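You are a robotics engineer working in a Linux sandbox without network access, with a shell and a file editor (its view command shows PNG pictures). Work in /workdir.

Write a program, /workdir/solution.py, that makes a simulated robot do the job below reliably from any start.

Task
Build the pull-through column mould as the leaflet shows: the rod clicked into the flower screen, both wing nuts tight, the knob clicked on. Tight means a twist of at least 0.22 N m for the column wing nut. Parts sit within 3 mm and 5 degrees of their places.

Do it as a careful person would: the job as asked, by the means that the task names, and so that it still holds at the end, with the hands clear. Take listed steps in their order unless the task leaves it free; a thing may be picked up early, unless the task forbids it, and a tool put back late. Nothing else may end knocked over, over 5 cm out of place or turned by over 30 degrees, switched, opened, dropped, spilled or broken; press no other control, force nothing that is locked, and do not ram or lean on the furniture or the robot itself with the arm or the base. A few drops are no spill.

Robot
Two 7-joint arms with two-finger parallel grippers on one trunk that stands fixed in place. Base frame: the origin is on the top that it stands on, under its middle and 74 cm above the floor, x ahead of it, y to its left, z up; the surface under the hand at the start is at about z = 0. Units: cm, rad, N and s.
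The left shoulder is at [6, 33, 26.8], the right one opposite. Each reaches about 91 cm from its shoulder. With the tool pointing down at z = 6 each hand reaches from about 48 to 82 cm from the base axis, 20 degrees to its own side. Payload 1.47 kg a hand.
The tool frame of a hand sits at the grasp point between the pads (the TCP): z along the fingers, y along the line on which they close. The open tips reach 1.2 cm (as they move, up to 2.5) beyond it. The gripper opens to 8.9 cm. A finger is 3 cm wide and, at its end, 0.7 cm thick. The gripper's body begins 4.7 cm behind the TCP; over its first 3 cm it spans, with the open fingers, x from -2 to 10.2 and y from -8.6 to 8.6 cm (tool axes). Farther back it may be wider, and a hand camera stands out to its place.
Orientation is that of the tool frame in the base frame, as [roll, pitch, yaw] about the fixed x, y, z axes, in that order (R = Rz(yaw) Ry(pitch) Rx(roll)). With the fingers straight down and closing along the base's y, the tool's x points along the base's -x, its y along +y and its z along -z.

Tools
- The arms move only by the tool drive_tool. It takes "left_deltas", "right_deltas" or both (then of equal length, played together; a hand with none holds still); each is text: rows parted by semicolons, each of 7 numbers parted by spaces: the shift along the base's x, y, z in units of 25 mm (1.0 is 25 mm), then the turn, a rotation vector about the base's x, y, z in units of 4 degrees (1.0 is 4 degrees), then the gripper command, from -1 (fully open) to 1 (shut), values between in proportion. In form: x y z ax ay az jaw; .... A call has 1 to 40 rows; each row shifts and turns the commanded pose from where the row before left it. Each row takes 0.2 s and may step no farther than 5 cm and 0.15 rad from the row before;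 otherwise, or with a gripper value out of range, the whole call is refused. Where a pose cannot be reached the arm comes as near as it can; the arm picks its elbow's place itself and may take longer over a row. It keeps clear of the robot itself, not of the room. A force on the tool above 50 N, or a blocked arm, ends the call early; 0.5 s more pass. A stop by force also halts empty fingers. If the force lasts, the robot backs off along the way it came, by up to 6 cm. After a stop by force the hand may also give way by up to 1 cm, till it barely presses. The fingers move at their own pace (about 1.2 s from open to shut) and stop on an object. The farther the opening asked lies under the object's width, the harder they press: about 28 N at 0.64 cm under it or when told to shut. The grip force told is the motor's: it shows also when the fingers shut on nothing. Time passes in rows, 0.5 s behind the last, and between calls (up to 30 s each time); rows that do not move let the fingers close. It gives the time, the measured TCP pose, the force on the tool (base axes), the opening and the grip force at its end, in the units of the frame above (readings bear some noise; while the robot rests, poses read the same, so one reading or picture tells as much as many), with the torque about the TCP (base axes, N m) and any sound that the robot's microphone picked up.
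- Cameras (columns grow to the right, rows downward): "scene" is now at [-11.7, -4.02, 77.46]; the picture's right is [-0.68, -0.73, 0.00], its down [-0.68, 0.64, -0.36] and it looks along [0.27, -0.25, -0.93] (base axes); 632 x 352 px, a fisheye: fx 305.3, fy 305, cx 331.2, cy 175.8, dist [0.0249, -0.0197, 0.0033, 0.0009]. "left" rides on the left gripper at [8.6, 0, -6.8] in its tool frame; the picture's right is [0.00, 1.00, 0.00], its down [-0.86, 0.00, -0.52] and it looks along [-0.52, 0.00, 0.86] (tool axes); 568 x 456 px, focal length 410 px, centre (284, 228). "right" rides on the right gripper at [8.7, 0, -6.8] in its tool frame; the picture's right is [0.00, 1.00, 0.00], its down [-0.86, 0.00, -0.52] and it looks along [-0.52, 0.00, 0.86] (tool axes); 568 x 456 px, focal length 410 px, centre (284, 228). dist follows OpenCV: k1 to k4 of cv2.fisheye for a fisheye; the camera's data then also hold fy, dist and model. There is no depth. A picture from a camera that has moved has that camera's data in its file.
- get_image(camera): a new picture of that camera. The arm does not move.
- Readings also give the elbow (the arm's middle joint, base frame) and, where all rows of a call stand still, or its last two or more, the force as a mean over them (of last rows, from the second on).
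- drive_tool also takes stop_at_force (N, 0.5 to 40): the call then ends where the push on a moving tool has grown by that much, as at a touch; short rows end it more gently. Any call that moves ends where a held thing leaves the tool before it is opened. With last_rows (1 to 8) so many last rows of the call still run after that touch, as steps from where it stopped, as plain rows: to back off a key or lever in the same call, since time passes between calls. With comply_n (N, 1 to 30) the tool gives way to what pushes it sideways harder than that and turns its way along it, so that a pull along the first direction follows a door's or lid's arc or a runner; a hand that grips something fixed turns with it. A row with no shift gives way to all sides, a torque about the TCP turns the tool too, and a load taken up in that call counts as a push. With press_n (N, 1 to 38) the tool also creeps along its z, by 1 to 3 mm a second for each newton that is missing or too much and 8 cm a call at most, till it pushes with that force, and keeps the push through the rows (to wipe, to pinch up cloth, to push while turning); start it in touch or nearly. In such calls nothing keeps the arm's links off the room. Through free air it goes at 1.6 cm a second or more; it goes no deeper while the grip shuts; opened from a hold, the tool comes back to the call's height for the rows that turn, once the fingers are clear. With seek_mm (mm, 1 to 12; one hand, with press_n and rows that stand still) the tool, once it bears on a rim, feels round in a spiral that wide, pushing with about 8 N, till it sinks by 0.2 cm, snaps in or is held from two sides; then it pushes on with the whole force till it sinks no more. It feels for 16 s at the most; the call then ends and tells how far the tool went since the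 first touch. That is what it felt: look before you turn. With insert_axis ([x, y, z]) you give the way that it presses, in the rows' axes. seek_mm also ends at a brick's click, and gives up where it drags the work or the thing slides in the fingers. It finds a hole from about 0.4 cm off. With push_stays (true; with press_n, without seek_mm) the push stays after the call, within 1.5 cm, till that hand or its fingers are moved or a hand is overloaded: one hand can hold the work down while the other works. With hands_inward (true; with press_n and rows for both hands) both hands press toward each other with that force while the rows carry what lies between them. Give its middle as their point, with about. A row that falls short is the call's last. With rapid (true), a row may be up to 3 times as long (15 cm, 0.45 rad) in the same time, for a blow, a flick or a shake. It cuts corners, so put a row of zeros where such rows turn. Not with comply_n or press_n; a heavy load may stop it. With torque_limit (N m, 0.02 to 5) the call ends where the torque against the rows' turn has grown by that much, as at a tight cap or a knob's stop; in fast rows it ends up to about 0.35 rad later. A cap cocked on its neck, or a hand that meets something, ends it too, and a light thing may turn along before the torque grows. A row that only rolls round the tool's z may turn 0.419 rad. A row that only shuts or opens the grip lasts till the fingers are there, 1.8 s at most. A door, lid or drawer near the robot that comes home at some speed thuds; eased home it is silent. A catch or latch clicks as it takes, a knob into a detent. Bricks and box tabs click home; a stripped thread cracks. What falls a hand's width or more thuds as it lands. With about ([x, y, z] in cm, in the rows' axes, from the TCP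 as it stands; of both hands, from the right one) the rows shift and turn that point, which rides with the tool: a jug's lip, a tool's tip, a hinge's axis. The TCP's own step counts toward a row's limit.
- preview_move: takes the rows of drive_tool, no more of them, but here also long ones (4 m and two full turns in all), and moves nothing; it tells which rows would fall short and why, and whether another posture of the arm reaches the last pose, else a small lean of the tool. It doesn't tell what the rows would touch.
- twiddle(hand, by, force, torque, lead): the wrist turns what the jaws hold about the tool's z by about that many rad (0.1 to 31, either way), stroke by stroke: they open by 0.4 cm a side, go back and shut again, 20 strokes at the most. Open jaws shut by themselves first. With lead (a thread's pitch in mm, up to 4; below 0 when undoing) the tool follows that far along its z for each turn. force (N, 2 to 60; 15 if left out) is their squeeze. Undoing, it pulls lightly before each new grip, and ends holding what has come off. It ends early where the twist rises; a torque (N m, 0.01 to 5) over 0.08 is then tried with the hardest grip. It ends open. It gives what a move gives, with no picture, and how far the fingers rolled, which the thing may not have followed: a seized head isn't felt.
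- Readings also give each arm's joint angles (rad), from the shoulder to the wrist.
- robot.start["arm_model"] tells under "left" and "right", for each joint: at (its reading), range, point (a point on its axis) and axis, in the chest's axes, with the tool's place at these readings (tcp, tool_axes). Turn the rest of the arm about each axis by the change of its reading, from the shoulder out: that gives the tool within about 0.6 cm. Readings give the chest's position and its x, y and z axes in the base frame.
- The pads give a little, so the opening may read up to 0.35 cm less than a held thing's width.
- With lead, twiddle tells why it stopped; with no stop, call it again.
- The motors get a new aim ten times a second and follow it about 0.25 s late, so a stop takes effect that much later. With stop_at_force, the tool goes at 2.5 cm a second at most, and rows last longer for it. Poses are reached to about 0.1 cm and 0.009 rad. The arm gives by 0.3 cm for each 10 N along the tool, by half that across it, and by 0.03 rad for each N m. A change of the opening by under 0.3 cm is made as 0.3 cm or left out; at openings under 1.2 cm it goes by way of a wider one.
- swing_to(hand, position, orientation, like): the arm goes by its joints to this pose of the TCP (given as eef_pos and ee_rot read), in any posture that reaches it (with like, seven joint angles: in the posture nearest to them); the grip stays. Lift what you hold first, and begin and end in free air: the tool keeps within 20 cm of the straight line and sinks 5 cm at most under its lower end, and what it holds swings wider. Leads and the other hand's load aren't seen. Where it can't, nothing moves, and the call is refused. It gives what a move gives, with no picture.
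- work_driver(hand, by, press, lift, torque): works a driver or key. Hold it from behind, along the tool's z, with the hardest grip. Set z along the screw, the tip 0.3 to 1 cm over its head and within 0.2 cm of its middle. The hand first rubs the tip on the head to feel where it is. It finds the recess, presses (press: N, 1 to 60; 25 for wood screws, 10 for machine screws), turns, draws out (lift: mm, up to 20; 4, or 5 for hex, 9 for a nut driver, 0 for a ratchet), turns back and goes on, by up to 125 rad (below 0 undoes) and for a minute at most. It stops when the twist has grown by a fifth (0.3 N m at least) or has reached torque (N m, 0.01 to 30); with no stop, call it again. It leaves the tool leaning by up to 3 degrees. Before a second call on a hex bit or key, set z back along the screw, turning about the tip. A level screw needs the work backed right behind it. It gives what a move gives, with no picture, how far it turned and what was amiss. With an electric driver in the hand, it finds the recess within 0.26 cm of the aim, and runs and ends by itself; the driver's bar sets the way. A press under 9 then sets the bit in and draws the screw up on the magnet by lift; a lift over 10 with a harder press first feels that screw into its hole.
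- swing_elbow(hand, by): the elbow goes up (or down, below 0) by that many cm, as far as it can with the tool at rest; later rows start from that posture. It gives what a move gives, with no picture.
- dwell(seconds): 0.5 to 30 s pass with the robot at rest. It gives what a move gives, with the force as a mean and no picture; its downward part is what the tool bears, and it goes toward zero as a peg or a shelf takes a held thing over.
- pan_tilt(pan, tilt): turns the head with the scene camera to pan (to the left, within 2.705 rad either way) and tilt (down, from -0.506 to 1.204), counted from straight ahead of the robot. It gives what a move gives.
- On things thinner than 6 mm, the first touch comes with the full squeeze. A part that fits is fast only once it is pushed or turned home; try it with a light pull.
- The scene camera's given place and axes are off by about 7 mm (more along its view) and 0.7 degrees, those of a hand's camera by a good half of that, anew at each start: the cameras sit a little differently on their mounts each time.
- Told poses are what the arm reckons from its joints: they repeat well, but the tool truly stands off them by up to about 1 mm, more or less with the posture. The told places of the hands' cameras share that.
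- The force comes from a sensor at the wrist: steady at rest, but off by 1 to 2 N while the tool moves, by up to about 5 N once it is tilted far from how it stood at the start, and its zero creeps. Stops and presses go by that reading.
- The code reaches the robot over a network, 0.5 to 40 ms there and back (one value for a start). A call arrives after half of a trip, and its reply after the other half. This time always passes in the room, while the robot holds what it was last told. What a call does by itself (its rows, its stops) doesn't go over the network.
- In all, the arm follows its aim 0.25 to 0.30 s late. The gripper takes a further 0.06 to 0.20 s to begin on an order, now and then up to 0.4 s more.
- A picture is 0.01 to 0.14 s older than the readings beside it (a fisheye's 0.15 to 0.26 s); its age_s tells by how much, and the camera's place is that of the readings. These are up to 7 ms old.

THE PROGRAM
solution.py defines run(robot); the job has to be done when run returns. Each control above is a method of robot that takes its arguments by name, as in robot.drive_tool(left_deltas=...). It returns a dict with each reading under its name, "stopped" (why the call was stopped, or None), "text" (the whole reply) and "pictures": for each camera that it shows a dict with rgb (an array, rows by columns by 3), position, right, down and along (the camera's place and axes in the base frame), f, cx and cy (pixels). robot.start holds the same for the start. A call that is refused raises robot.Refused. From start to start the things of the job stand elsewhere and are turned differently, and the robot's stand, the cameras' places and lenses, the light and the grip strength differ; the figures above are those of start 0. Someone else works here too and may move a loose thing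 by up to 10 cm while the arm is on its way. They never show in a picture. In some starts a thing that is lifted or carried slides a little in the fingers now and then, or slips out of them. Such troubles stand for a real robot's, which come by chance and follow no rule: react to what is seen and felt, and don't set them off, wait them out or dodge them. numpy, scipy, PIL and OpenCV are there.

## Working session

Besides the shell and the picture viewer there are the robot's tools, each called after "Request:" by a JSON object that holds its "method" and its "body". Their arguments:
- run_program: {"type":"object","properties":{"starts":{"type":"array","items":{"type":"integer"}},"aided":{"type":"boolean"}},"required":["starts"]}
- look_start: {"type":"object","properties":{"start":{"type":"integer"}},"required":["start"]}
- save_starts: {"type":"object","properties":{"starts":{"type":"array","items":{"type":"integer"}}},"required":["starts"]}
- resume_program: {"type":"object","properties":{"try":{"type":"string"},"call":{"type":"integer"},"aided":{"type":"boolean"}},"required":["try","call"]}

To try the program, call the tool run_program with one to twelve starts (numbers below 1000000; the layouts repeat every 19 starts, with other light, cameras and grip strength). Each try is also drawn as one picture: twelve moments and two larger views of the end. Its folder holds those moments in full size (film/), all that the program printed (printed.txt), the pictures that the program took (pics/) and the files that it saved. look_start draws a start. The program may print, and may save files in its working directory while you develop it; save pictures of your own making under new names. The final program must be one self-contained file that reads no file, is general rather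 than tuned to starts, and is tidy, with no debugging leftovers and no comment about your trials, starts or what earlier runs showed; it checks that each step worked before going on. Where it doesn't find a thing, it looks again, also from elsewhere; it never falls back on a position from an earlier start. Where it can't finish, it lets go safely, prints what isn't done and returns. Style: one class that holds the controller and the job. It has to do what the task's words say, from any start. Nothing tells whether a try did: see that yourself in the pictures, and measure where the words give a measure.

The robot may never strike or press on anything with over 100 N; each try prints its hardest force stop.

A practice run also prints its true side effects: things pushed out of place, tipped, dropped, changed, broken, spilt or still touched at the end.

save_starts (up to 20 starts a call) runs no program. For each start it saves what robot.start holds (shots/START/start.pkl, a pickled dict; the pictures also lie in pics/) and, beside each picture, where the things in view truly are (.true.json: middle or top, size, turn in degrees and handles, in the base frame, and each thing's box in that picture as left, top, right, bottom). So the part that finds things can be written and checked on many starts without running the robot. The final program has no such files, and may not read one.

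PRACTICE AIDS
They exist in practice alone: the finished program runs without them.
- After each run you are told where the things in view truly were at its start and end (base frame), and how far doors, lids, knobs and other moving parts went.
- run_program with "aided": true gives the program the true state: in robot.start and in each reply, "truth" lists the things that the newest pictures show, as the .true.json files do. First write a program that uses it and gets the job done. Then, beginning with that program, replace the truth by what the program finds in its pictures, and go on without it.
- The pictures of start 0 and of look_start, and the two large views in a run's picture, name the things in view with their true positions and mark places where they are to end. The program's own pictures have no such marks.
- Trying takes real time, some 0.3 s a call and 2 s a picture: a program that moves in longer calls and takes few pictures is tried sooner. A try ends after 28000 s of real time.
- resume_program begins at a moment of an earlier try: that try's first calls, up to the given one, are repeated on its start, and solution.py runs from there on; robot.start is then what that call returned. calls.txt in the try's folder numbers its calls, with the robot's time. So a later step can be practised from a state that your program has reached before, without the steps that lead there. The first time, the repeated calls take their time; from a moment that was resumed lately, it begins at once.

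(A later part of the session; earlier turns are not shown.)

Request:
{"method": "run_program", "body": {"starts": [300,301,302,303,304,305,306,307,308,309,310,311]}}

```text
start 300: the program ran to its end; ended at 764 s after 573 calls; force stops 0; side effects: none; picture: runs/061_start300/film.png
truly, at the start (base frame, cm): column mould base middle [38.0, -18.7, 8.5], turned -82.0 degrees; silicone end plug middle [23.6, 4.6, 1.0], turned 120.0 degrees; flower screen middle [44.2, 5.2, 1.1], turned -6.0 degrees; mould tube middle [35.0, 2.4, 6.0], turned -127.0 degrees; guide bar middle [23.1, -14.9, 0.6], turned -87.0 degrees; pull rod middle [44.5, -4.2, 9.0], turned -72.0 degrees; pull knob middle [43.1, -48.2, 1.4], turned 60.0 degrees; column wing nut middle [48.0, -32.3, 1.0], turned 96.0 degrees; rod rest middle [44.5, -4.2, 1.8], turned -72.0 degrees; column mould leaflet middle [63.6, -23.0, 13.3], turned -86.0 degrees; letter e block middle [29.8, 22.0, 1.2], turned -90.0 degrees; letter k block middle [23.3, 16.5, 1.2], turned 90.0 degrees; letter o block middle [23.3, 22.0, 1.2], turned -90.0 degrees; soap stamp leaflet middle [56.7, 33.5, 13.3], turned -90.0 degrees
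truly, at the end (base frame, cm): column mould base middle [37.8, -18.8, 8.5], turned -85.0 degrees; silicone end plug middle [37.8, -18.7, 2.4], turned 140.0 degrees; flower screen middle [37.7, -18.8, 4.2], turned 89.0 degrees; mould tube middle [37.7, -18.8, 7.8], turned -92.0 degrees; guide bar middle [37.8, -18.8, 14.4], turned -85.0 degrees; pull rod middle [37.7, -18.8, 12.3], turned -82.0 degrees; pull knob middle [37.7, -18.8, 20.8], turned 98.0 degrees; column wing nut middle [38.3, -24.8, 16.0], turned 138.0 degrees; column wing nut middle [37.3, -12.8, 16.0], turned 137.0 degrees; column mould leaflet middle [63.6, -23.0, 13.3], turned -86.0 degrees; rod rest middle [44.5, -4.2, 1.8], turned -72.0 degrees; blender stand base middle [36.8, 94.8, 1.5], turned -90.0 degrees
The mould is built.

start 301: the program ran to its end; ended at 724 s after 556 calls; force stops 0; side effects: none; picture: runs/061_start301/film.png
truly, at the start (base frame, cm): column mould base middle [36.1, -9.3, 8.5], turned 2.0 degrees; silicone end plug middle [21.1, -0.6, 1.0], turned -124.0 degrees; flower screen middle [35.3, 4.7, 1.1], turned 48.0 degrees; mould tube middle [42.0, 15.4, 6.0], turned 159.0 degrees; guide bar middle [55.6, -31.4, 0.6], turned 10.0 degrees; pull rod middle [45.7, 2.1, 9.0], turned -100.0 degrees; pull knob middle [43.2, -19.5, 1.4], turned 83.0 degrees; column wing nut middle [18.8, -15.7, 1.0], turned -118.0 degrees; column wing nut middle [30.3, -27.7, 1.0], turned 41.0 degrees; column mould leaflet middle [61.5, -5.2, 13.3], turned -91.0 degrees; rod rest middle [45.7, 2.1, 1.8], turned -100.0 degrees
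truly, at the end (base frame, cm): column mould base middle [36.1, -9.3, 8.5], turned 0.0 degrees; silicone end plug middle [36.1, -9.3, 2.4], turned -154.0 degrees; flower screen middle [36.1, -9.2, 4.2], turned 74.0 degrees; mould tube middle [36.1, -9.3, 7.8], turned 100.0 degrees; guide bar middle [36.1, -9.2, 14.4], turned 0.0 degrees; pull rod middle [36.1, -9.2, 12.3], turned -114.0 degrees; pull knob middle [36.1, -9.2, 20.8], turned 68.0 degrees; column wing nut middle [30.1, -9.3, 16.0], turned 147.0 degrees; column wing nut middle [42.1, -9.3, 16.0], turned -49.0 degrees; column mould leaflet middle [61.5, -5.2, 13.3], turned -91.0 degrees; rod rest middle [45.8, 2.1, 1.8], turned -100.0 degrees; kaolin dose jar middle [36.3, 71.5, 2.8], turned -90.0 degrees
The mould is built.

start 302: the program ran to its end; ended at 834 s after 625 calls; force stops 0; side effects: none; picture: runs/061_start302/film.png
truly, at the start (base frame, cm): column mould base middle [43.8, -33.6, 8.5], turned -79.0 degrees; silicone end plug middle [35.6, 7.2, 1.0], turned 145.0 degrees; flower screen middle [47.8, -3.2, 1.1], turned -160.0 degrees; mould tube middle [28.9, -5.2, 6.0], turned -137.0 degrees; guide bar middle [27.8, -22.2, 0.6], turned 177.0 degrees; pull rod middle [41.4, -12.5, 9.0], turned -80.0 degrees; pull knob middle [14.6, -24.5, 1.4], turned 73.0 degrees; column wing nut middle [31.5, -31.3, 1.0], turned -3.0 degrees; column wing nut middle [20.1, -14.0, 1.0], turned 111.0 degrees; rod rest middle [41.4, -12.5, 1.8], turned -80.0 degrees; column mould leaflet middle [64.2, -20.0, 13.3], turned -90.0 degrees; letter k block middle [23.3, 16.5, 1.2], turned 90.0 degrees; letter e block middle [29.8, 22.0, 1.2], turned -90.0 degrees; letter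 o block middle [23.3, 22.0, 1.2], turned -90.0 degrees
truly, at the end (base frame, cm): column mould base middle [43.8, -33.5, 8.5], turned -81.0 degrees; silicone end plug middle [43.8, -33.5, 2.4], turned 34.0 degrees; flower screen middle [43.7, -33.5, 4.2], turned 103.0 degrees; mould tube middle [43.8, -33.5, 7.8], turned 97.0 degrees; guide bar middle [43.7, -33.5, 14.4], turned 99.0 degrees; pull rod middle [43.7, -33.5, 12.3], turned -115.0 degrees; pull knob middle [43.7, -33.5, 20.8], turned 22.0 degrees; column wing nut middle [44.7, -39.5, 16.0], turned -101.0 degrees; column wing nut middle [42.8, -27.6, 16.0], turned -95.0 degrees; column mould leaflet middle [64.2, -20.0, 13.3], turned -90.0 degrees; rod rest middle [41.4, -12.5, 1.8], turned -80.0 degrees; holder arm middle [35.3, 73.3, 0.7], turned 180.0 degrees; blender stand base middle [36.8, 94.7, 1.5], turned -90.0 degrees
The mould is built.

start 303: the program ran to its end; ended at 784 s after 587 calls; force stops 0; side effects: none; picture: runs/061_start303/film.png
truly, at the start (base frame, cm): column mould base middle [15.3, 1.2, 8.5], turned 3.0 degrees; silicone end plug middle [16.7, -15.0, 1.0], turned -30.0 degrees; flower screen middle [13.5, 11.3, 1.1], turned 156.0 degrees; mould tube middle [39.4, 6.6, 6.0], turned -106.0 degrees; guide bar middle [35.3, -32.2, 0.6], turned -159.0 degrees; pull rod middle [28.3, -8.8, 9.0], turned -79.0 degrees; pull knob middle [14.7, -24.0, 1.4], turned 90.0 degrees; column wing nut middle [41.5, -21.0, 1.0], turned -48.0 degrees; column wing nut middle [36.1, -24.7, 1.0], turned -34.0 degrees; column mould leaflet middle [57.4, -15.5, 13.3], turned -93.0 degrees; rod rest middle [28.3, -8.8, 1.8], turned -79.0 degrees
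truly, at the end (base frame, cm): column mould base middle [15.3, 1.0, 8.5], turned -1.0 degrees; silicone end plug middle [15.3, 0.9, 2.4], turned -60.0 degrees; flower screen middle [15.3, 1.0, 4.2], turned 49.0 degrees; mould tube middle [15.3, 0.9, 7.8], turned 28.0 degrees; guide bar middle [15.4, 1.0, 14.4], turned -2.0 degrees; pull rod middle [15.3, 1.0, 12.3], turned -51.0 degrees; pull knob middle [15.3, 1.0, 20.8], turned 14.0 degrees; column wing nut middle [21.3, 0.8, 16.0], turned 159.0 degrees; column wing nut middle [9.3, 1.1, 16.0], turned 102.0 degrees; rod rest middle [28.3, -8.8, 1.8], turned -79.0 degrees
The mould is built.

start 304: the program ran to its end; ended at 798 s after 594 calls; force stops 0; side effects: none; picture: runs/061_start304/film.png
truly, at the start (base frame, cm): column mould base middle [38.9, -21.7, 8.5], turned -66.0 degrees; silicone end plug middle [14.7, -19.4, 1.0], turned 129.0 degrees; flower screen middle [24.1, -10.0, 1.1], turned 160.0 degrees; mould tube middle [38.2, 9.7, 6.0], turned -138.0 degrees; guide bar middle [39.7, -39.1, 0.6], turned -5.0 degrees; pull rod middle [38.5, -3.7, 9.0], turned -62.0 degrees; pull knob middle [50.2, -24.6, 1.4], turned -151.0 degrees; rod rest middle [38.5, -3.7, 1.8], turned -62.0 degrees; column mould leaflet middle [63.2, -25.3, 13.3], turned -90.0 degrees; letter i block middle [29.8, 16.5, 1.2], turned -90.0 degrees; letter e block middle [29.8, 22.0, 1.2], turned -90.0 degrees; letter k block middle [23.3, 16.5, 1.2], turned 90.0 degrees; soap stamp leaflet middle [56.7, 33.5, 13.3], turned -90.0 degrees; letter o block middle [23.3, 22.0, 1.2], turned -90.0 degrees
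truly, at the end (base frame, cm): column mould base middle [38.8, -21.7, 8.5], turned -67.0 degrees; silicone end plug middle [38.9, -21.7, 2.4], turned 105.0 degrees; flower screen middle [38.8, -21.7, 4.2], turned -175.0 degrees; mould tube middle [38.8, -21.7, 7.8], turned -175.0 degrees; guide bar middle [38.8, -21.7, 14.4], turned -68.0 degrees; pull rod middle [38.8, -21.7, 12.3], turned -98.0 degrees; pull knob middle [38.8, -21.7, 20.8], turned 6.0 degrees; column wing nut middle [36.6, -16.1, 16.0], turned 152.0 degrees; column wing nut middle [41.1, -27.2, 16.0], turned 109.0 degrees; column mould leaflet middle [63.2, -25.3, 13.3], turned -90.0 degrees; rod rest middle [38.5, -3.7, 1.8], turned -62.0 degrees; blender stand base middle [36.8, 94.7, 1.5], turned -90.0 degrees
The mould is built.

start 305: the program ran to its end; ended at 1041 s after 766 calls; force stops 0; side effects: none; picture: runs/061_start305/film.png
truly, at the start (base frame, cm): column mould base middle [36.6, -22.1, 8.5], turned -94.0 degrees; silicone end plug middle [12.0, -19.5, 1.0], turned 147.0 degrees; flower screen middle [48.6, -20.4, 1.1], turned -41.0 degrees; mould tube middle [31.7, 10.9, 6.0], turned 99.0 degrees; guide bar middle [47.1, -43.4, 0.6], turned 178.0 degrees; pull rod middle [33.2, -3.1, 9.0], turned -92.0 degrees; pull knob middle [47.6, -13.2, 1.4], turned -4.0 degrees; column wing nut middle [26.7, -36.3, 1.0], turned -150.0 degrees; column mould leaflet middle [65.1, -14.3, 13.3], turned -90.0 degrees; rod rest middle [33.2, -3.1, 1.8], turned -92.0 degrees; letter i block middle [29.8, 16.5, 1.2], turned -90.0 degrees; letter k block middle [23.3, 16.5, 1.2], turned 90.0 degrees; letter e block middle [29.8, 22.0, 1.2], turned -90.0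 degrees; letter o block middle [23.3, 22.0, 1.2], turned -90.0 degrees; soap stamp leaflet middle [56.7, 33.5, 13.3], turned -90.0 degrees
truly, at the end (base frame, cm): column mould base middle [36.6, -22.2, 8.5], turned -96.0 degrees; silicone end plug middle [36.6, -22.2, 2.4], turned 140.0 degrees; flower screen middle [36.5, -22.1, 4.2], turned -47.0 degrees; mould tube middle [36.5, -22.1, 7.8], turned -112.0 degrees; guide bar middle [36.5, -22.1, 14.4], turned -97.0 degrees; pull rod middle [36.5, -22.1, 12.3], turned -85.0 degrees; pull knob middle [36.5, -22.1, 20.8], turned -25.0 degrees; column wing nut middle [37.2, -16.2, 16.0], turned -55.0 degrees; column wing nut middle [35.9, -28.1, 16.0], turned 124.0 degrees; column mould leaflet middle [65.1, -14.3, 13.3], turned -90.0 degrees; rod rest middle [33.2, -3.1, 1.8], turned -92.0 degrees; blender stand base middle [36.8, 94.8, 1.5], turned -90.0 degrees
Trying again: the tube slipped out of the fingers.
Trying again: the bar slipped out of the fingers.
The mould is built.

start 306: the program ran to its end; ended at 736 s after 562 calls; force stops 0; side effects: none; picture: runs/061_start306/film.png
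truly, at the start (base frame, cm): column mould base middle [32.0, -8.8, 8.5], turned 126.0 degrees; silicone end plug middle [39.7, 21.3, 1.0], turned 64.0 degrees; flower screen middle [32.3, 5.3, 1.1], turned -157.0 degrees; mould tube middle [30.5, 16.0, 6.0], turned 14.0 degrees; guide bar middle [15.6, -24.4, 0.6], turned -175.0 degrees; pull rod middle [45.2, -3.9, 9.0], turned -100.0 degrees; pull knob middle [36.1, -22.7, 1.4], turned -157.0 degrees; column wing nut middle [46.9, -13.2, 1.0], turned 148.0 degrees; column wing nut middle [14.7, -6.0, 1.0], turned -23.0 degrees; rod rest middle [45.2, -3.9, 1.8], turned -100.0 degrees; column mould leaflet middle [64.5, -12.1, 13.3], turned -92.0 degrees; letter k block middle [23.3, 26.5, 1.2], turned 90.0 degrees; soap stamp leaflet middle [56.7, 43.5, 13.3], turned -90.0 degrees
truly, at the end (base frame, cm): column mould base middle [31.9, -9.0, 8.5], turned 121.0 degrees; silicone end plug middle [31.9, -9.0, 2.4], turned -22.0 degrees; flower screen middle [31.8, -9.1, 4.2], turned -130.0 degrees; mould tube middle [31.9, -9.0, 7.8], turned 59.0 degrees; guide bar middle [31.9, -9.0, 14.4], turned -59.0 degrees; pull rod middle [31.8, -9.1, 12.3], turned -86.0 degrees; pull knob middle [31.9, -9.1, 20.8], turned -170.0 degrees; column wing nut middle [28.8, -3.9, 16.0], turned -16.0 degrees; column wing nut middle [35.0, -14.2, 16.0], turned -46.0 degrees; rod rest middle [45.2, -3.9, 1.8], turned -100.0 degrees; kaolin dose jar middle [36.3, 71.5, 2.8], turned -90.0 degrees; column mould leaflet middle [64.5, -12.1, 13.3], turned -92.0 degrees
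The mould is built.

start 307: the program ran to its end; ended at 1741 s after 1282 calls; force stops 0; side effects: none; picture: runs/061_start307/film.png
truly, at the start (base frame, cm): column mould base middle [31.8, -7.7, 8.5], turned -12.0 degrees; silicone end plug middle [28.1, 7.3, 1.0], turned 78.0 degrees; flower screen middle [36.9, 3.4, 1.1], turned -78.0 degrees; mould tube middle [32.8, 17.4, 6.0], turned 138.0 degrees; guide bar middle [34.3, -28.2, 0.6], turned 32.0 degrees; pull rod middle [45.9, 2.4, 9.0], turned -100.0 degrees; pull knob middle [45.2, -12.1, 1.4], turned 97.0 degrees; column wing nut middle [20.4, -35.9, 1.0], turned -84.0 degrees; column wing nut middle [43.7, -20.0, 1.0], turned 19.0 degrees; column mould leaflet middle [61.3, -7.9, 13.3], turned -89.0 degrees; rod rest middle [45.9, 2.4, 1.8], turned -100.0 degrees
truly, at the end (base frame, cm): column mould base middle [32.1, -6.1, 8.5], turned -1.0 degrees; silicone end plug middle [32.0, -6.2, 2.4], turned 4.0 degrees; flower screen middle [35.4, -17.5, 2.2], turned -50.0 degrees; mould tube middle [32.0, -6.2, 7.8], turned 113.0 degrees; guide bar middle [32.0, -6.2, 14.4], turned 179.0 degrees; pull rod middle [29.3, -22.8, 1.3], turned -71.0 degrees; pull knob middle [32.3, -6.4, 16.4], turned 69.0 degrees; column wing nut middle [38.1, -6.2, 16.0], turned -34.0 degrees; column wing nut middle [26.1, -6.0, 16.0], turned 42.0 degrees
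Trying again: the tube slipped out of the fingers.
Trying again: the tube slipped out of the fingers.
Trying again: the knob is not seen on its seat.
Trying again: the knob is nowhere to be seen.
Trying again: the knob is nowhere to be seen.
Trying again: the knob is nowhere to be seen.
Trying again: the knob is nowhere to be seen.
Trying again: the knob is nowhere to be seen.
Stopped: the knob is nowhere to be seen. Not done: knob.

start 308: the program ran to its end; ended at 891 s after 643 calls; force stops 0; side effects: none; picture: runs/061_start308/film.png
truly, at the start (base frame, cm): column mould base middle [13.1, -14.5, 8.5], turned 170.0 degrees; silicone end plug middle [32.7, 6.2, 1.0], turned -44.0 degrees; flower screen middle [38.8, -18.8, 1.1], turned -66.0 degrees; mould tube middle [18.0, 12.1, 6.0], turned 114.0 degrees; guide bar middle [37.3, -38.6, 0.6], turned -165.0 degrees; pull rod middle [32.9, -3.1, 9.0], turned -114.0 degrees; column wing nut middle [33.1, -28.3, 1.0], turned 115.0 degrees; column wing nut middle [17.3, -29.9, 1.0], turned 95.0 degrees; column mould leaflet middle [58.6, -12.0, 13.3], turned -92.0 degrees; rod rest middle [32.9, -3.1, 1.8], turned -114.0 degrees; letter i block middle [24.8, 21.5, 1.2], turned -90.0 degrees
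truly, at the end (base frame, cm): column mould base middle [13.1, -14.5, 8.5], turned 168.0 degrees; silicone end plug middle [13.0, -14.6, 2.4], turned -161.0 degrees; flower screen middle [13.0, -14.5, 4.2], turned -48.0 degrees; mould tube middle [13.0, -14.5, 7.8], turned -139.0 degrees; guide bar middle [13.0, -14.6, 14.4], turned 167.0 degrees; pull rod middle [13.0, -14.5, 12.3], turned -140.0 degrees; pull knob middle [13.0, -14.5, 20.8], turned -91.0 degrees; column wing nut middle [7.2, -13.3, 16.0], turned 174.0 degrees; column wing nut middle [18.9, -15.8, 16.0], turned -32.0 degrees; rod rest middle [32.9, -3.1, 1.8], turned -114.0 degrees; blender stand base middle [31.8, 99.8, 1.5], turned -90.0 degrees
The mould is built.

start 309: the program ran to its end; ended at 824 s after 611 calls; force stops 0; side effects: none; picture: runs/061_start309/film.png
truly, at the start (base frame, cm): column mould base middle [39.9, -26.8, 8.5], turned 3.0 degrees; silicone end plug middle [22.5, 0.1, 1.0], turned 57.0 degrees; flower screen middle [39.7, -14.7, 1.1], turned 140.0 degrees; mould tube middle [40.8, 9.3, 6.0], turned 36.0 degrees; guide bar middle [17.0, -16.7, 0.6], turned 141.0 degrees; pull rod middle [37.8, -0.5, 9.0], turned -76.0 degrees; pull knob middle [44.0, -37.4, 1.4], turned -139.0 degrees; column wing nut middle [50.3, -11.8, 1.0], turned 150.0 degrees; column wing nut middle [32.8, -38.9, 1.0], turned 23.0 degrees; rod rest middle [37.8, -0.5, 1.8], turned -76.0 degrees; column mould leaflet middle [64.9, -22.1, 13.3], turned -90.0 degrees; letter e block middle [29.8, 27.0, 1.2], turned -90.0 degrees; soap stamp leaflet middle [56.7, 38.5, 13.3], turned -90.0 degrees; letter k block middle [23.3, 21.5, 1.2], turned 90.0 degrees
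truly, at the end (base frame, cm): column mould base middle [39.8, -27.0, 8.5], turned -1.0 degrees; silicone end plug middle [39.8, -27.0, 2.4], turned -33.0 degrees; flower screen middle [39.8, -27.0, 4.2], turned 140.0 degrees; mould tube middle [39.8, -27.0, 7.8], turned -9.0 degrees; guide bar middle [39.8, -27.0, 14.4], turned 179.0 degrees; pull rod middle [39.8, -27.0, 12.3], turned -107.0 degrees; pull knob middle [39.8, -27.0, 20.8], turned -117.0 degrees; column wing nut middle [45.8, -27.0, 16.0], turned -80.0 degrees; column wing nut middle [33.8, -26.9, 16.0], turned -64.0 degrees; column mould leaflet middle [64.9, -22.1, 13.3], turned -90.0 degrees
The mould is built.

start 310: the program ran to its end; ended at 732 s after 544 calls; force stops 0; side effects: none; picture: runs/061_start310/film.png
truly, at the start (base frame, cm): column mould base middle [26.5, -33.4, 8.5], turned 174.0 degrees; silicone end plug middle [12.1, -16.0, 1.0], turned 86.0 degrees; flower screen middle [33.9, 2.4, 1.1], turned 98.0 degrees; mould tube middle [24.1, 1.6, 6.0], turned -114.0 degrees; pull rod middle [37.2, -7.0, 9.0], turned -126.0 degrees; pull knob middle [39.5, -39.3, 1.4], turned 133.0 degrees; column wing nut middle [37.9, -22.7, 1.0], turned 35.0 degrees; column wing nut middle [26.1, -10.8, 1.0], turned -98.0 degrees; rod rest middle [37.2, -7.0, 1.8], turned -126.0 degrees; column mould leaflet middle [58.2, -30.3, 13.3], turned -87.0 degrees; soap stamp leaflet middle [51.7, 28.5, 13.3], turned -90.0 degrees; letter e block middle [24.8, 17.0, 1.2], turned -90.0 degrees; letter k block middle [18.3, 11.5, 1.2], turned 90.0 degrees; letter o block middle [18.3, 17.0, 1.2], turned -90.0 degrees
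truly, at the end (base frame, cm): column mould base middle [26.5, -33.7, 8.5], turned 169.0 degrees; silicone end plug middle [26.5, -33.7, 2.4], turned 90.0 degrees; flower screen middle [26.5, -33.7, 4.2], turned 101.0 degrees; mould tube middle [26.5, -33.7, 7.8], turned -95.0 degrees; guide bar middle [26.4, -33.7, 14.4], turned 169.0 degrees; pull rod middle [26.5, -33.7, 12.3], turned 180.0 degrees; pull knob middle [26.5, -33.7, 20.8], turned -146.0 degrees; column wing nut middle [32.4, -34.9, 16.0], turned -91.0 degrees; column wing nut middle [20.6, -32.6, 16.0], turned 128.0 degrees; blender stand base middle [31.8, 89.7, 1.5], turned -90.0 degrees; stand blender shaft middle [21.8, 110.0, 9.0], turned -90.0 degrees; column mould leaflet middle [58.2, -30.3, 13.3], turned -87.0 degrees
The mould is built.

start 311: the program ran to its end; ended at 811 s after 604 calls; force stops 0; side effects: none; picture: runs/061_start311/film.png
truly, at the start (base frame, cm): column mould base middle [40.3, -19.6, 8.5], turned 38.0 degrees; silicone end plug middle [16.4, -7.9, 1.0], turned 84.0 degrees; flower screen middle [43.9, 7.5, 1.1], turned -50.0 degrees; mould tube middle [34.5, -2.4, 6.0], turned -20.0 degrees; guide bar middle [24.1, -38.1, 0.6], turned -31.0 degrees; pull rod middle [42.6, -5.6, 9.0], turned -91.0 degrees; pull knob middle [34.1, -33.4, 1.4], turned 84.0 degrees; column wing nut middle [45.6, -34.8, 1.0], turned 149.0 degrees; rod rest middle [42.6, -5.6, 1.8], turned -91.0 degrees; column mould leaflet middle [64.3, -17.9, 13.3], turned -90.0 degrees; letter k block middle [23.3, 16.5, 1.2], turned 90.0 degrees; letter e block middle [29.8, 22.0, 1.2], turned -90.0 degrees
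truly, at the end (base frame, cm): column mould base middle [40.3, -19.7, 8.5], turned 36.0 degrees; silicone end plug middle [40.4, -19.7, 2.4], turned 30.0 degrees; flower screen middle [40.3, -19.7, 4.2], turned -119.0 degrees; mould tube middle [40.3, -19.7, 7.8], turned -23.0 degrees; guide bar middle [40.4, -19.7, 14.4], turned 35.0 degrees; pull rod middle [40.3, -19.7, 12.3], turned -100.0 degrees; pull knob middle [40.3, -19.7, 20.8], turned 104.0 degrees; column wing nut middle [35.4, -23.2, 16.0], turned 121.0 degrees; column wing nut middle [45.2, -16.2, 16.0], turned 117.0 degrees; column mould leaflet middle [64.3, -17.9, 13.3], turned -90.0 degrees; rod rest middle [42.6, -5.6, 1.8], turned -91.0 degrees; blender stand base middle [36.8, 94.7, 1.5], turned -90.0 degrees
Trying again: the tube slipped out of the fingers.
The mould is built.
```

```bash
cd /workdir; ls runs/061_start307/pics | grep png | tr '\n' ' ' | cut -c1-1800; grep get_image runs/061_start307/calls.txt | awk '{printf "%s:%s ",$1,$2}' | cut -c1-1500
```

```text
000_left.png 000_right.png 000_scene.png 014_right.png 018_right.png 022_right.png 026_right.png 030_right.png 035_right.png 041_right.png 046_right.png 050_right.png 053_right.png 062_right.png 072_right.png 077_right.png 083_right.png 088_right.png 1004_right.png 1007_right.png 1010_right.png 1013_right.png 1016_right.png 1019_right.png 1022_right.png 1025_right.png 1031_right.png 1034_right.png 1038_right.png 103_right.png 1042_right.png 1046_right.png 1049_right.png 1052_right.png 1055_right.png 1061_right.png 1064_right.png 1068_right.png 1073_right.png 1080_right.png 1083_right.png 1087_right.png 1091_right.png 1095_right.png 1098_right.png 1105_right.png 1108_right.png 1111_right.png 1114_right.png 1117_right.png 111_right.png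 1120_right.png 1123_right.png 1126_right.png 1132_right.png 1135_right.png 1138_right.png 1141_right.png 1145_right.png 1148_right.png 1151_right.png 1154_right.png 1159_right.png 1163_right.png 1166_right.png 1170_right.png 1177_right.png 117_right.png 1180_right.png 1184_right.png 1188_right.png 1192_right.png 1195_right.png 1202_right.png 1205_right.png 1208_right.png 120_right.png 1211_right.png 1214_right.png 1218_right.png 1224_right.png 1228_right.png 1232_right.png 1235_right.png 1239_right.png 1242_right.png 1245_right.png 1248_right.png 1251_right.png 1254_right.png 1259_right.png 1263_right.png 1266_right.png 1269_right.png 126_right.png 1277_right.png 1280_right.png 1284_right.png 1288_right.png 1292_right.png 1295_right.png 1300_right.png 1303_right.png 1306_right.png 1309_right.png 1312_right.png 1315_right.png 131_right.png 1321_right.png 1324_right.png 1327_right.png 1330_right.png 1335_right.png 1338_right.png 1341_right.png 1344_right.png 1347_right.png 134_right.png 1350_right.png 138_right.png 146_right.png 154_right.png
11:20.0 14:24.2 18:28.1 21:30.6 25:34.2 29:37.8 34:47.7 38:52.9 41:57.0 44:61.1 51:72.1 60:78.6 64:82.8 69:88.5 73:95.2 86:106.7 93:113.3 98:119.9 101:122.2 106:130.9 110:136.1 113:140.2 116:144.3 123:157.7 130:162.9 134:166.6 139:172.3 143:178.5 149:184.0 156:191.3 161:195.9 165:199.7 170:204.8 174:207.1 187:220.9 194:226.9 203:234.2 207:237.9 214:245.5 217:247.8 222:257.4 226:262.7 230:267.9 233:272.0 239:288.0 244:292.8 253:312.4 256:316.5 259:320.6 262:324.7 266:331.5 269:334.0 274:343.4 277:347.5 281:352.7 285:358.0 291:373.4 296:378.7 324:426.3 328:431.6 332:436.8 335:440.9 339:447.9 342:450.2 348:460.9 351:465.1 354:469.2 358:474.4 365:484.9 372:490.7 376:494.4 380:498.8 384:508.0 393:517.9 400:526.8 409:533.3 413:537.0 418:544.0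 422:546.4 430:560.4 437:569.6 443:574.2 447:577.9 452:583.8 456:586.2 466:595.8 471:599.2 573:767.7 595:796.6 604:803.4 608:807.1 613:815.0 617:817.5 623:824.4 628:828.6 734:998.2 741:1006.9 747:1011.7 751:1015.4 755:1019.7 759:1022.2 769:1033.5 775:1043.0 779:1048.2 783:1053.5 786:1057.6 790:1064.4 793:1066.9 799:1076.6 802:1079.1 805:1081.7 808:1084.2 811:1087.3 814:1089.8 817:1093.2 820:1095.8 823:1098.5 826:1101.1 829:1104.4 832:1106.9 838:1117.7 841:1121.8 844:1125.9 848:1131.2 852:1138.0 855:1140.5 861:1150.3 864:1152.8 867:1155.5 870:1158.0 873:1161.0 876:1163.6 879:1167.1 882:1169.7 885:1172.5 888:1175.0 891:1178.4 895:1182.3 900:1192.0 903:1196.1 907:1201.3 911:1206.6 918:1225.9 922:1231.1 926:1236.4 929:1240.5 933:1247.3 936:1249.8 9
```

View /workdir/runs/061_start307/film.png

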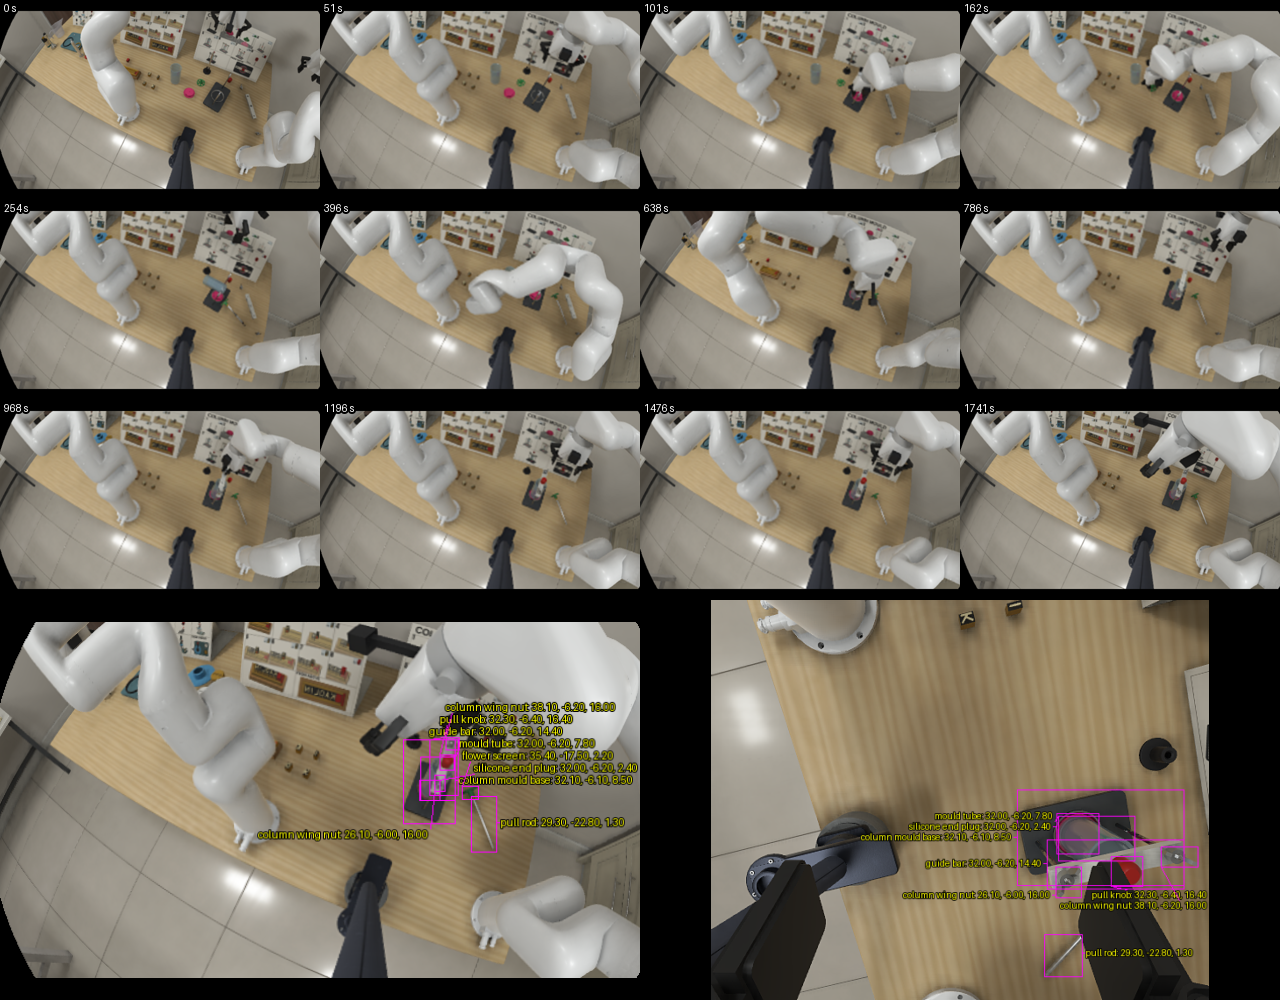

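```bash
cd /workdir; python3 - <<'E'
import glob,re,os
fs=sorted([f for f in glob.glob('runs/061_start307/pics/*.png') if '000_' not in os.path.basename(f)[:4]],key=lambda f:int(os.path.basename(f).split('_')[0]))
calls=[l.split() for l in open('runs/061_start307/calls.txt') if 'get_image' in l]
print(len(fs),len(calls))
sel=[(f,c) for f,c in zip(fs,calls) if 219<float(c[1])<275]
print([(os.path.basename(f),c[0],c[1]) for f,c in sel])
os.system('python3 dev/mont.py 5 0.62 0 '+' '.join(f for f,c in sel))
E
sed -n '205,226p' runs/061_start307/calls.txt | tr '\n' '|'; cat src/b_sight.py
```

```text
242 242
[('216_right.png', '187', '220.9'), ('224_right.png', '194', '226.9'), ('233_right.png', '203', '234.2'), ('238_right.png', '207', '237.9'), ('245_right.png', '214', '245.5'), ('248_right.png', '217', '247.8'), ('254_right.png', '222', '257.4'), ('258_right.png', '226', '262.7'), ('263_right.png', '230', '267.9'), ('266_right.png', '233', '272.0')]
205 237.2 s drive_tool|206 237.9 s drive_tool|207 237.9 s get_image|208 238.0 s preview_move|209 240.4 s drive_tool|210 241.7 s drive_tool|211 243.4 s drive_tool|212 244.8 s drive_tool|213 245.5 s drive_tool|214 245.5 s get_image|215 247.1 s drive_tool|216 247.8 s drive_tool|217 247.8 s get_image|218 249.6 s drive_tool|219 253.8 s drive_tool|220 256.7 s drive_tool|221 257.4 s drive_tool|222 257.4 s get_image|223 261.2 s drive_tool|224 261.9 s drive_tool|225 262.7 s drive_tool|226 262.7 s get_image|# ---------------------------------------------------------------------- measuring in pictures

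def camera_pose(picture):
    axes = Rotation.from_matrix(np.c_[picture["right"], picture["down"], picture["along"]]).as_matrix()
    return frame(picture["position"], axes)


def nudge(change):
    """The pose that six numbers stand for: a shift, then a rotation vector in degrees."""
    return frame(change[:3], rotation(np.radians(change[3:])))


def picture_features(rgb):
    """Tones (log brightness, warmth and magenta) and edges (the squared slope, as a complex number)."""
    soft = cv2.GaussianBlur(rgb.astype(np.float32), (0, 0), 0.8)
    mixer = np.float32([(1 / 3, 1 / 3, 1 / 3), (1, 0, -1), (0.5, -1, 0.5)]).T
    mixed = soft @ mixer
    level = cv2.GaussianBlur(mixed[..., 0], (0, 0), 6.0) + 20.0
    slope = (cv2.Sobel(mixed, -1, 1, 0) + 1j * cv2.Sobel(mixed, -1, 0, 1)) / (8 * level[..., None])
    return np.log(soft + 8.0) @ mixer, (slope ** 2).sum(-1)


def project(view, points):
    """Where points (base frame) show in a view, as column + row * 1j."""
    x, y, z = np.moveaxis(carry(inverse(view.told @ view.mount), points), -1, 0)
    return view.centre + view.focal * (x + 1j * y) / np.maximum(z, 1e-3)


def inside(view, pixels, margin=2):
    rows, columns = view.edges.shape
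    return np.min([pixels.real, columns - 1 - pixels.real, pixels.imag, rows - 1 - pixels.imag], 0) > margin


def lookup(image, pixels):
    rows = np.clip(pixels.imag + 0.5, 0, image.shape[0] - 1).astype(int)
    return image[rows, np.clip(pixels.real + 0.5, 0, image.shape[1] - 1).astype(int)]


def shows(view, pixels):
    """Which pixels lie in a view and clear of the fingers."""
    return inside(view, pixels) & ~lookup(view.blind, pixels)


def hidden(points, eye, covers):
    """Which points the covers (pairs of kind and pose) hide from the eye."""
    result = np.zeros(len(points), bool)
    for kind, pose in covers:
        local = carry(inverse(pose), points)
        sight = carry(inverse(pose), eye) - local
        for walls in SHAPES[kind].walls:
            rate = sight @ walls[:, :3].T + 1e-9
            crossing = -(local @ walls[:, :3].T + walls[:, 3] + 0.02) / rate
            enters = np.where(rate < 0, crossing, 0).max(1, initial=0)
            result |= enters < np.where(rate > 0, crossing, 1).min(1, initial=1)
    return result


def outline(view, kind, pose, covers=()):
    """The edge points of a thing that show in a view, with their pixels and the direction across each edge."""
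    model, eye = SHAPES[kind], (view.told @ view.mount)[:3, 3]
    facing = np.einsum("nfi,ni->nf", model.normals, carry(inverse(pose), eye) - model.points) > 0
    shown = (facing[:, 0] != facing[:, 1]) | (model.sharp & (facing[:, 0] | model.clear))
    points = carry(pose, model.points[shown])
    pixels = project(view, points)
    along = project(view, points + 0.01 * model.tangents[shown] @ pose[:3, :3].T) - pixels
    shown = inside(view, pixels) & ~hidden(points, eye, [(kind, pose), *covers])
    return points[shown], pixels[shown], 1j * np.exp(1j * np.angle(along[shown]))


def pixel_rates(view, points, pivot):
    """How the pixels of points move with each of the six numbers of a nudge about the pivot."""
    local, pixels = carry(inverse(pivot), points), project(view, points)
    return 100 * np.stack([project(view, carry(pivot @ nudge(0.01 * e), local)) - pixels for e in np.eye(6)], 1)


def edge_directions(view, blur):
    """The edges of a view with the strong ones cut down to size one, spread over blur pixels."""
    even = view.edges / (np.abs(view.edges) + FAINT_EDGE ** 2)
    return cv2.GaussianBlur(even.real, (0, 0), blur) + 1j * cv2.GaussianBlur(even.imag, (0, 0), blur)


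def match(views, kind, pose, reach, covers=(), pivot=np.eye(4)):
    """Tries nudges of a pose, up to reach either way, and gives the pose whose edges show best."""
    reach = np.array(reach, float)
    count = (25, 25, 13, 7, 5, 3)[np.count_nonzero(reach) - 1]
    for _ in range(5):
        tries = np.array(list(product(*[np.linspace(-r, r, count) if r else [0.0] for r in reach])))
        scores, finest = -1e-3 * np.abs(tries).sum(1), np.inf
        for view in views:
            points, pixels, across = outline(view, kind, pose, [*view.covers, *covers])
            if len(points) > 5:
                few = slice(None, None, len(points) // 200 + 1)
                rates = pixel_rates(view, points[few], pose @ pivot)
                step = np.max(np.abs(rates).mean(0) * reach) * 2 / (count - 1)
                seen = lookup(edge_directions(view, max(0.7, 0.4 * step)), pixels[few] + tries @ rates.T)
                scores += (seen / across[few] ** 2).real.mean(1) * len(points)
                finest = min(finest, step)
        pose = pose @ pivot @ nudge(tries[scores.argmax()]) @ inverse(pivot)
        reach *= min(0.6, 4 / (count - 1))
        if finest < 2.0:
            break
    return pose


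def edge_offsets(view, kind, pose, covers):
    """For each edge point of a thing: the direction across, how far the picture's edge lies off, how clear it is."""
    points, pixels, across = outline(view, kind, pose, covers)
    steps = np.linspace(-3.5, 3.5, 15)
    line = pixels[:, None] + steps * across[:, None]
    seen = ndimage.map_coordinates(view.edges, [line.imag, line.real], order=1) / across[:, None] ** 2
    strength = np.sqrt(np.maximum(seen.real - np.abs(seen.imag), 0))
    before, at, after = strength[:, :-2], strength[:, 1:-1], strength[:, 2:]
    peaks = (at >= before) & (at > after)
    offsets = steps[1:-1] + peaks * 0.25 * (before - after) / (before - 2 * at + after - 1e-9)
    clarity = peaks * at ** 2 / (at ** 2 + FAINT_EDGE ** 2)
    best = np.arange(len(points)), (clarity * np.exp(-(offsets / 3) ** 2)).argmax(1)
    return points, across, offsets[best], clarity[best]


def solve(rates, offsets, clarity, spread, so_far=0.0):
    """The change that best explains the offsets, with outliers discounted and the whole change held to its spread."""
    change, rates = np.zeros(len(spread)), rates * spread
    for tolerance in (2.0, 1.5, 1.0, 0.7, 0.7):
        weights = 0.1 * clarity / (1 + ((offsets - rates @ change) / tolerance) ** 2) ** 2
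        change = np.linalg.solve(rates.T * weights @ rates + np.eye(len(spread)),
                                 rates.T @ (weights * offsets) - so_far / np.maximum(spread, 1e-9))
    return change * spread


def refine(views, kind, pose, spread, covers=(), pivot=np.eye(4)):
    """Fits a pose to the edges close by; also gives the share of the thing's edges that were found."""
    total = np.zeros(6)
    for _ in range(4):
        rows = []
        for view in views:
            points, across, offsets, clarity = edge_offsets(view, kind, pose, [*view.covers, *covers])
            rows.append(np.c_[(pixel_rates(view, points, pose @ pivot) / across[:, None]).real, offsets, clarity])
        rows = np.vstack(rows)
        change = solve(rows[:, :6], rows[:, 6], rows[:, 7], np.array(spread, float), total)
        pose, total = pose @ pivot @ nudge(change) @ inverse(pivot), total + change
    return pose, np.sum(rows[:, 7] * (np.abs(rows[:, 6]) < 1.5)) / (len(rows) + 10)


def best_fit(views, kind, guess, reaches, spread, covers=(), pivot=np.eye(4)):
    """The pose and edge share from the best of several searches; a later, wider one has to do clearly better."""
    best = None
    for reach in reaches:
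        fit = refine(views, kind, match(views, kind, guess, reach, covers, pivot), spread, covers, pivot)
        if best is None or fit[1] > best[1] + 0.05:
            best = fit
    return best


def silhouette(view, things):
    """The pixels that things (pairs of kind and pose) take up in a view."""
    mask = np.zeros(view.edges.shape, np.uint8)
    for kind, pose in things:
        for body in SHAPES[kind].bodies:
            pixels = project(view, carry(pose, body))
            corners = np.c_[pixels.real, pixels.imag].clip(-2e4, 2e4).round().astype(np.int32)
            cv2.fillConvexPoly(mask, cv2.convexHull(corners), 1)
    return mask > 0


def morph(mask, operation, radius):
    disc = cv2.getStructuringElement(cv2.MORPH_ELLIPSE, (2 * int(radius) + 1,) * 2)
    return cv2.morphologyEx(np.uint8(mask), operation, disc) > 0


def wide_areas(mask, size):
    return cv2.morphologyEx(np.uint8(mask), cv2.MORPH_OPEN, np.ones((size, size))) > 0


def make_view(picture, mount, tool, opening):
    """A hand camera's picture made ready for measuring; mount leads from its told pose to its true one."""
    tones, edges = picture_features(picture["rgb"])
    fingers = [("finger", tool @ frame((0, side * opening / 2, tip_reach(opening)), about_z(90 - 90 * side)))
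               for side in (1, -1)]
    view = SimpleNamespace(told=camera_pose(picture), mount=mount, focal=picture["f"], tones=tones, edges=edges,
                           centre=complex(picture["cx"] - 0.5, picture["cy"] - 0.5), covers=fingers)
    view.blind = morph(silhouette(view, fingers), cv2.MORPH_DILATE, 4)
    return view


def wood_tone(views):
    """The tone of the table, which fills most of what the views show of the work area."""
    tones = []
    for view in views:
        pixels = project(view, TABLE[70:200:4, 90:390:4])
        tones.append(lookup(view.tones, pixels)[shows(view, pixels)])
    return np.median(np.vstack(tones), 0)


def balance(view, wood):
    """Counts a view's tones from that of the wood, and marks the pixels of the bare table."""
    view.tones = view.tones - wood
    wooden = morph((np.abs(view.tones) < (0.7, 0.15, 0.1)).all(-1), cv2.MORPH_OPEN, 5)
    patches = cv2.connectedComponents(np.uint8(wooden))[1]
    view.bare = wooden & (np.bincount(patches.ravel()) > 8000)[patches]


def coloured(view, kind):
    """The pixels that have the colour of a kind of thing."""
    return ((view.tones > LOOKS[kind].low) & (view.tones < LOOKS[kind].high)).all(-1) & ~view.bare


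def colour_contrast(view, kind, pose):
    """How much more of a thing than of its surroundings has its colour."""
    body = silhouette(view, [(kind, pose)])
    rim = (cv2.dilate(np.uint8(body), np.ones((21, 21))) > 0) & ~body
    colour = coloured(view, kind)
    return sum(sign * colour[area & ~view.blind].sum() / ((area & ~view.blind).sum() + 20)
               for sign, area in ((1, body), (-1, rim)))


def table_map(views, masks, height):
    """For each cell of the table, the share of the views that see it in which its pixel is in the mask."""
    votes, seen = 0.0, 1e-6
    for view, mask in zip(views, masks):
        pixels = project(view, TABLE + (0, 0, height))
        shown = shows(view, pixels)
        votes, seen = votes + (shown & lookup(mask, pixels)), seen + shown
    return np.float32(votes / seen)


def footprint(balls):
    """The cells of the table that lie under balls."""
    cells = np.zeros(TABLE.shape[:2], np.uint8)
    for row, column, _, radius in np.round((balls - (*TABLE[0, 0], -0.5)) / CELL).astype(int).tolist():
        cv2.circle(cells, (column, row), radius, 1, -1)
    return cells > 0


def leaflet_balls(wide):
    """Balls for the leaflets, which stand like tents wherever a wide area ends the bare table ahead."""
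    ahead = cv2.erode(np.uint8(wide), np.ones((1, 9))) * (TABLE[..., 0] > 35)
    balls = []
    for column in range(0, TABLE.shape[1], 6):
        if ahead[:, column].any() and np.mean(wide[56:164, column]) < 0.5:
            x, y, _ = TABLE[ahead[:, column].argmax() - 2, column]
            balls += [(x + LEAFLET_FOOT + side * max(0.0, LEAFLET_FOOT * (1 - z / LEAFLET_TOP) - 2.15), y, z, 2.2)
                      for z in range(0, 25, 3) for side in (-1, 1)]
    return np.reshape(balls, (-1, 4))


def candidates(views, kind, tilt, taken, count):
    """Poses at which a patch on the table has the colour and the size of a kind of thing so tilted, best first."""
    level = middle_of(kind, resting(kind, about_x(tilt)))[2] if tilt else LOOKS[kind].level
    share = table_map(views, [coloured(view, kind) for view in views], level)
    yaws = range(0, 180, 5 if kind == "rod" else 10) if LOOKS[kind].turn or tilt else (0,)
    attitudes, fits = [about_z(yaw) @ about_x(tilt) for yaw in yaws], []
    for axes in attitudes:
        patch = np.zeros((95, 95), np.uint8)
        for body in SHAPES[kind].bodies:
            corners = carry(resting(kind, axes), body)[:, 1::-1] / CELL + 47
            cv2.fillConvexPoly(patch, cv2.convexHull(corners.round().astype(np.int32)), 1)
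        rim = cv2.dilate(patch, np.ones((11, 11))) - cv2.dilate(patch, np.ones((3, 3)))
        fits.append(cv2.filter2D(share, -1, patch / patch.sum() - rim / rim.sum()))
    best, poses = np.max(fits, 0) * ~taken, []
    while len(poses) < count and best.max() > 0.15:
        cell = np.unravel_index(best.argmax(), best.shape)
        poses.append(resting(kind, attitudes[np.argmax([fit[cell] for fit in fits])], TABLE[cell]))
        best *= np.linalg.norm(TABLE - TABLE[cell], axis=-1) > 3.0
    return poses


def cover_colour(views, gains, kind, pose):
    """Moves a thing freely till its silhouettes take in the most of the gains, which are one image for each view."""
    pivot = level_pivot(kind, pose)

    def moved(change):
        return pose @ pivot @ nudge(change * (1, 1, 1, 20, 20, 20)) @ inverse(pivot)

    def loss(change):
        return -sum(gain[silhouette(view, [(kind, moved(change))])].sum() for view, gain in zip(views, gains))

    found = optimize.minimize(loss, np.zeros(6), method="Nelder-Mead", bounds=[(-4, 4)] * 6,
                              options={"initial_simplex": np.eye(7, 6, -1), "maxfev": 200})
    return moved(found.x), -found.fun


def free_fit(views, kind, pose, covers):
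    """Fits a part in any attitude near a pose, first to its colour and then to as many edges as it can explain."""
    gains = [np.where(coloured(view, kind), 1.0, -0.5) * ~view.blind for view in views]
    guesses = [resting(kind, about_z(bearing(pose[:3, 0]) + turn) @ about_x(tilt), middle_of(kind, pose))
               for tilt in (0, *PARTS[kind].fallen)
               for turn in range(0, 360 if tilt else 180, 45 if kind == "knob" else 90)]
    rough = [cover_colour(views, gains, kind, guess) for guess in guesses]
    enough = 0.7 * max(gain for _, gain in rough)
    swing = 30 / max(3.0, np.ptp(corners_of(kind, np.eye(4)), axis=0).max())
    fits = []
    for guess in [pose] + [guess for guess, gain in rough if gain > enough]:
        fit, share = best_fit(views, kind, guess, [(0.2, 0.2, 0.4, swing, swing, swing)], (0.3, 0.3, 0.5, 5, 5, 5),
                              covers, level_pivot(kind, guess))
        edges = sum(len(outline(view, kind, fit, view.covers + covers)[0]) for view in views)
        fits.append(((share - 0.25) * edges, fit, share))
    return max(fits, key=lambda fit: fit[0])[1:]


def warmth(views, point):
    pixels = [project(view, point) for view in views]
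    return sum(lookup(view.tones, pixel)[1] for view, pixel in zip(views, pixels) if shows(view, pixel))


def slid_rod(view, pose):
    """The rod's pose, moved along itself till the end of its brass foot is where a view shows it."""
    heights = np.arange(-3.0, 8.0, 0.1)
    side = 0.39 * unit(carry(inverse(pose), view.told[:3, 3])[:2])
    tones = lookup(view.tones, project(view, carry(pose, [(*side, height) for height in heights])))
    step = ndimage.correlate1d(tones[:, 1], -np.sign(np.arange(-15, 16)) / 15)
    return pose @ frame((0, 0, heights[step.argmax()] - ROD_BRASS)) if step.max() > 0.3 else pose
```

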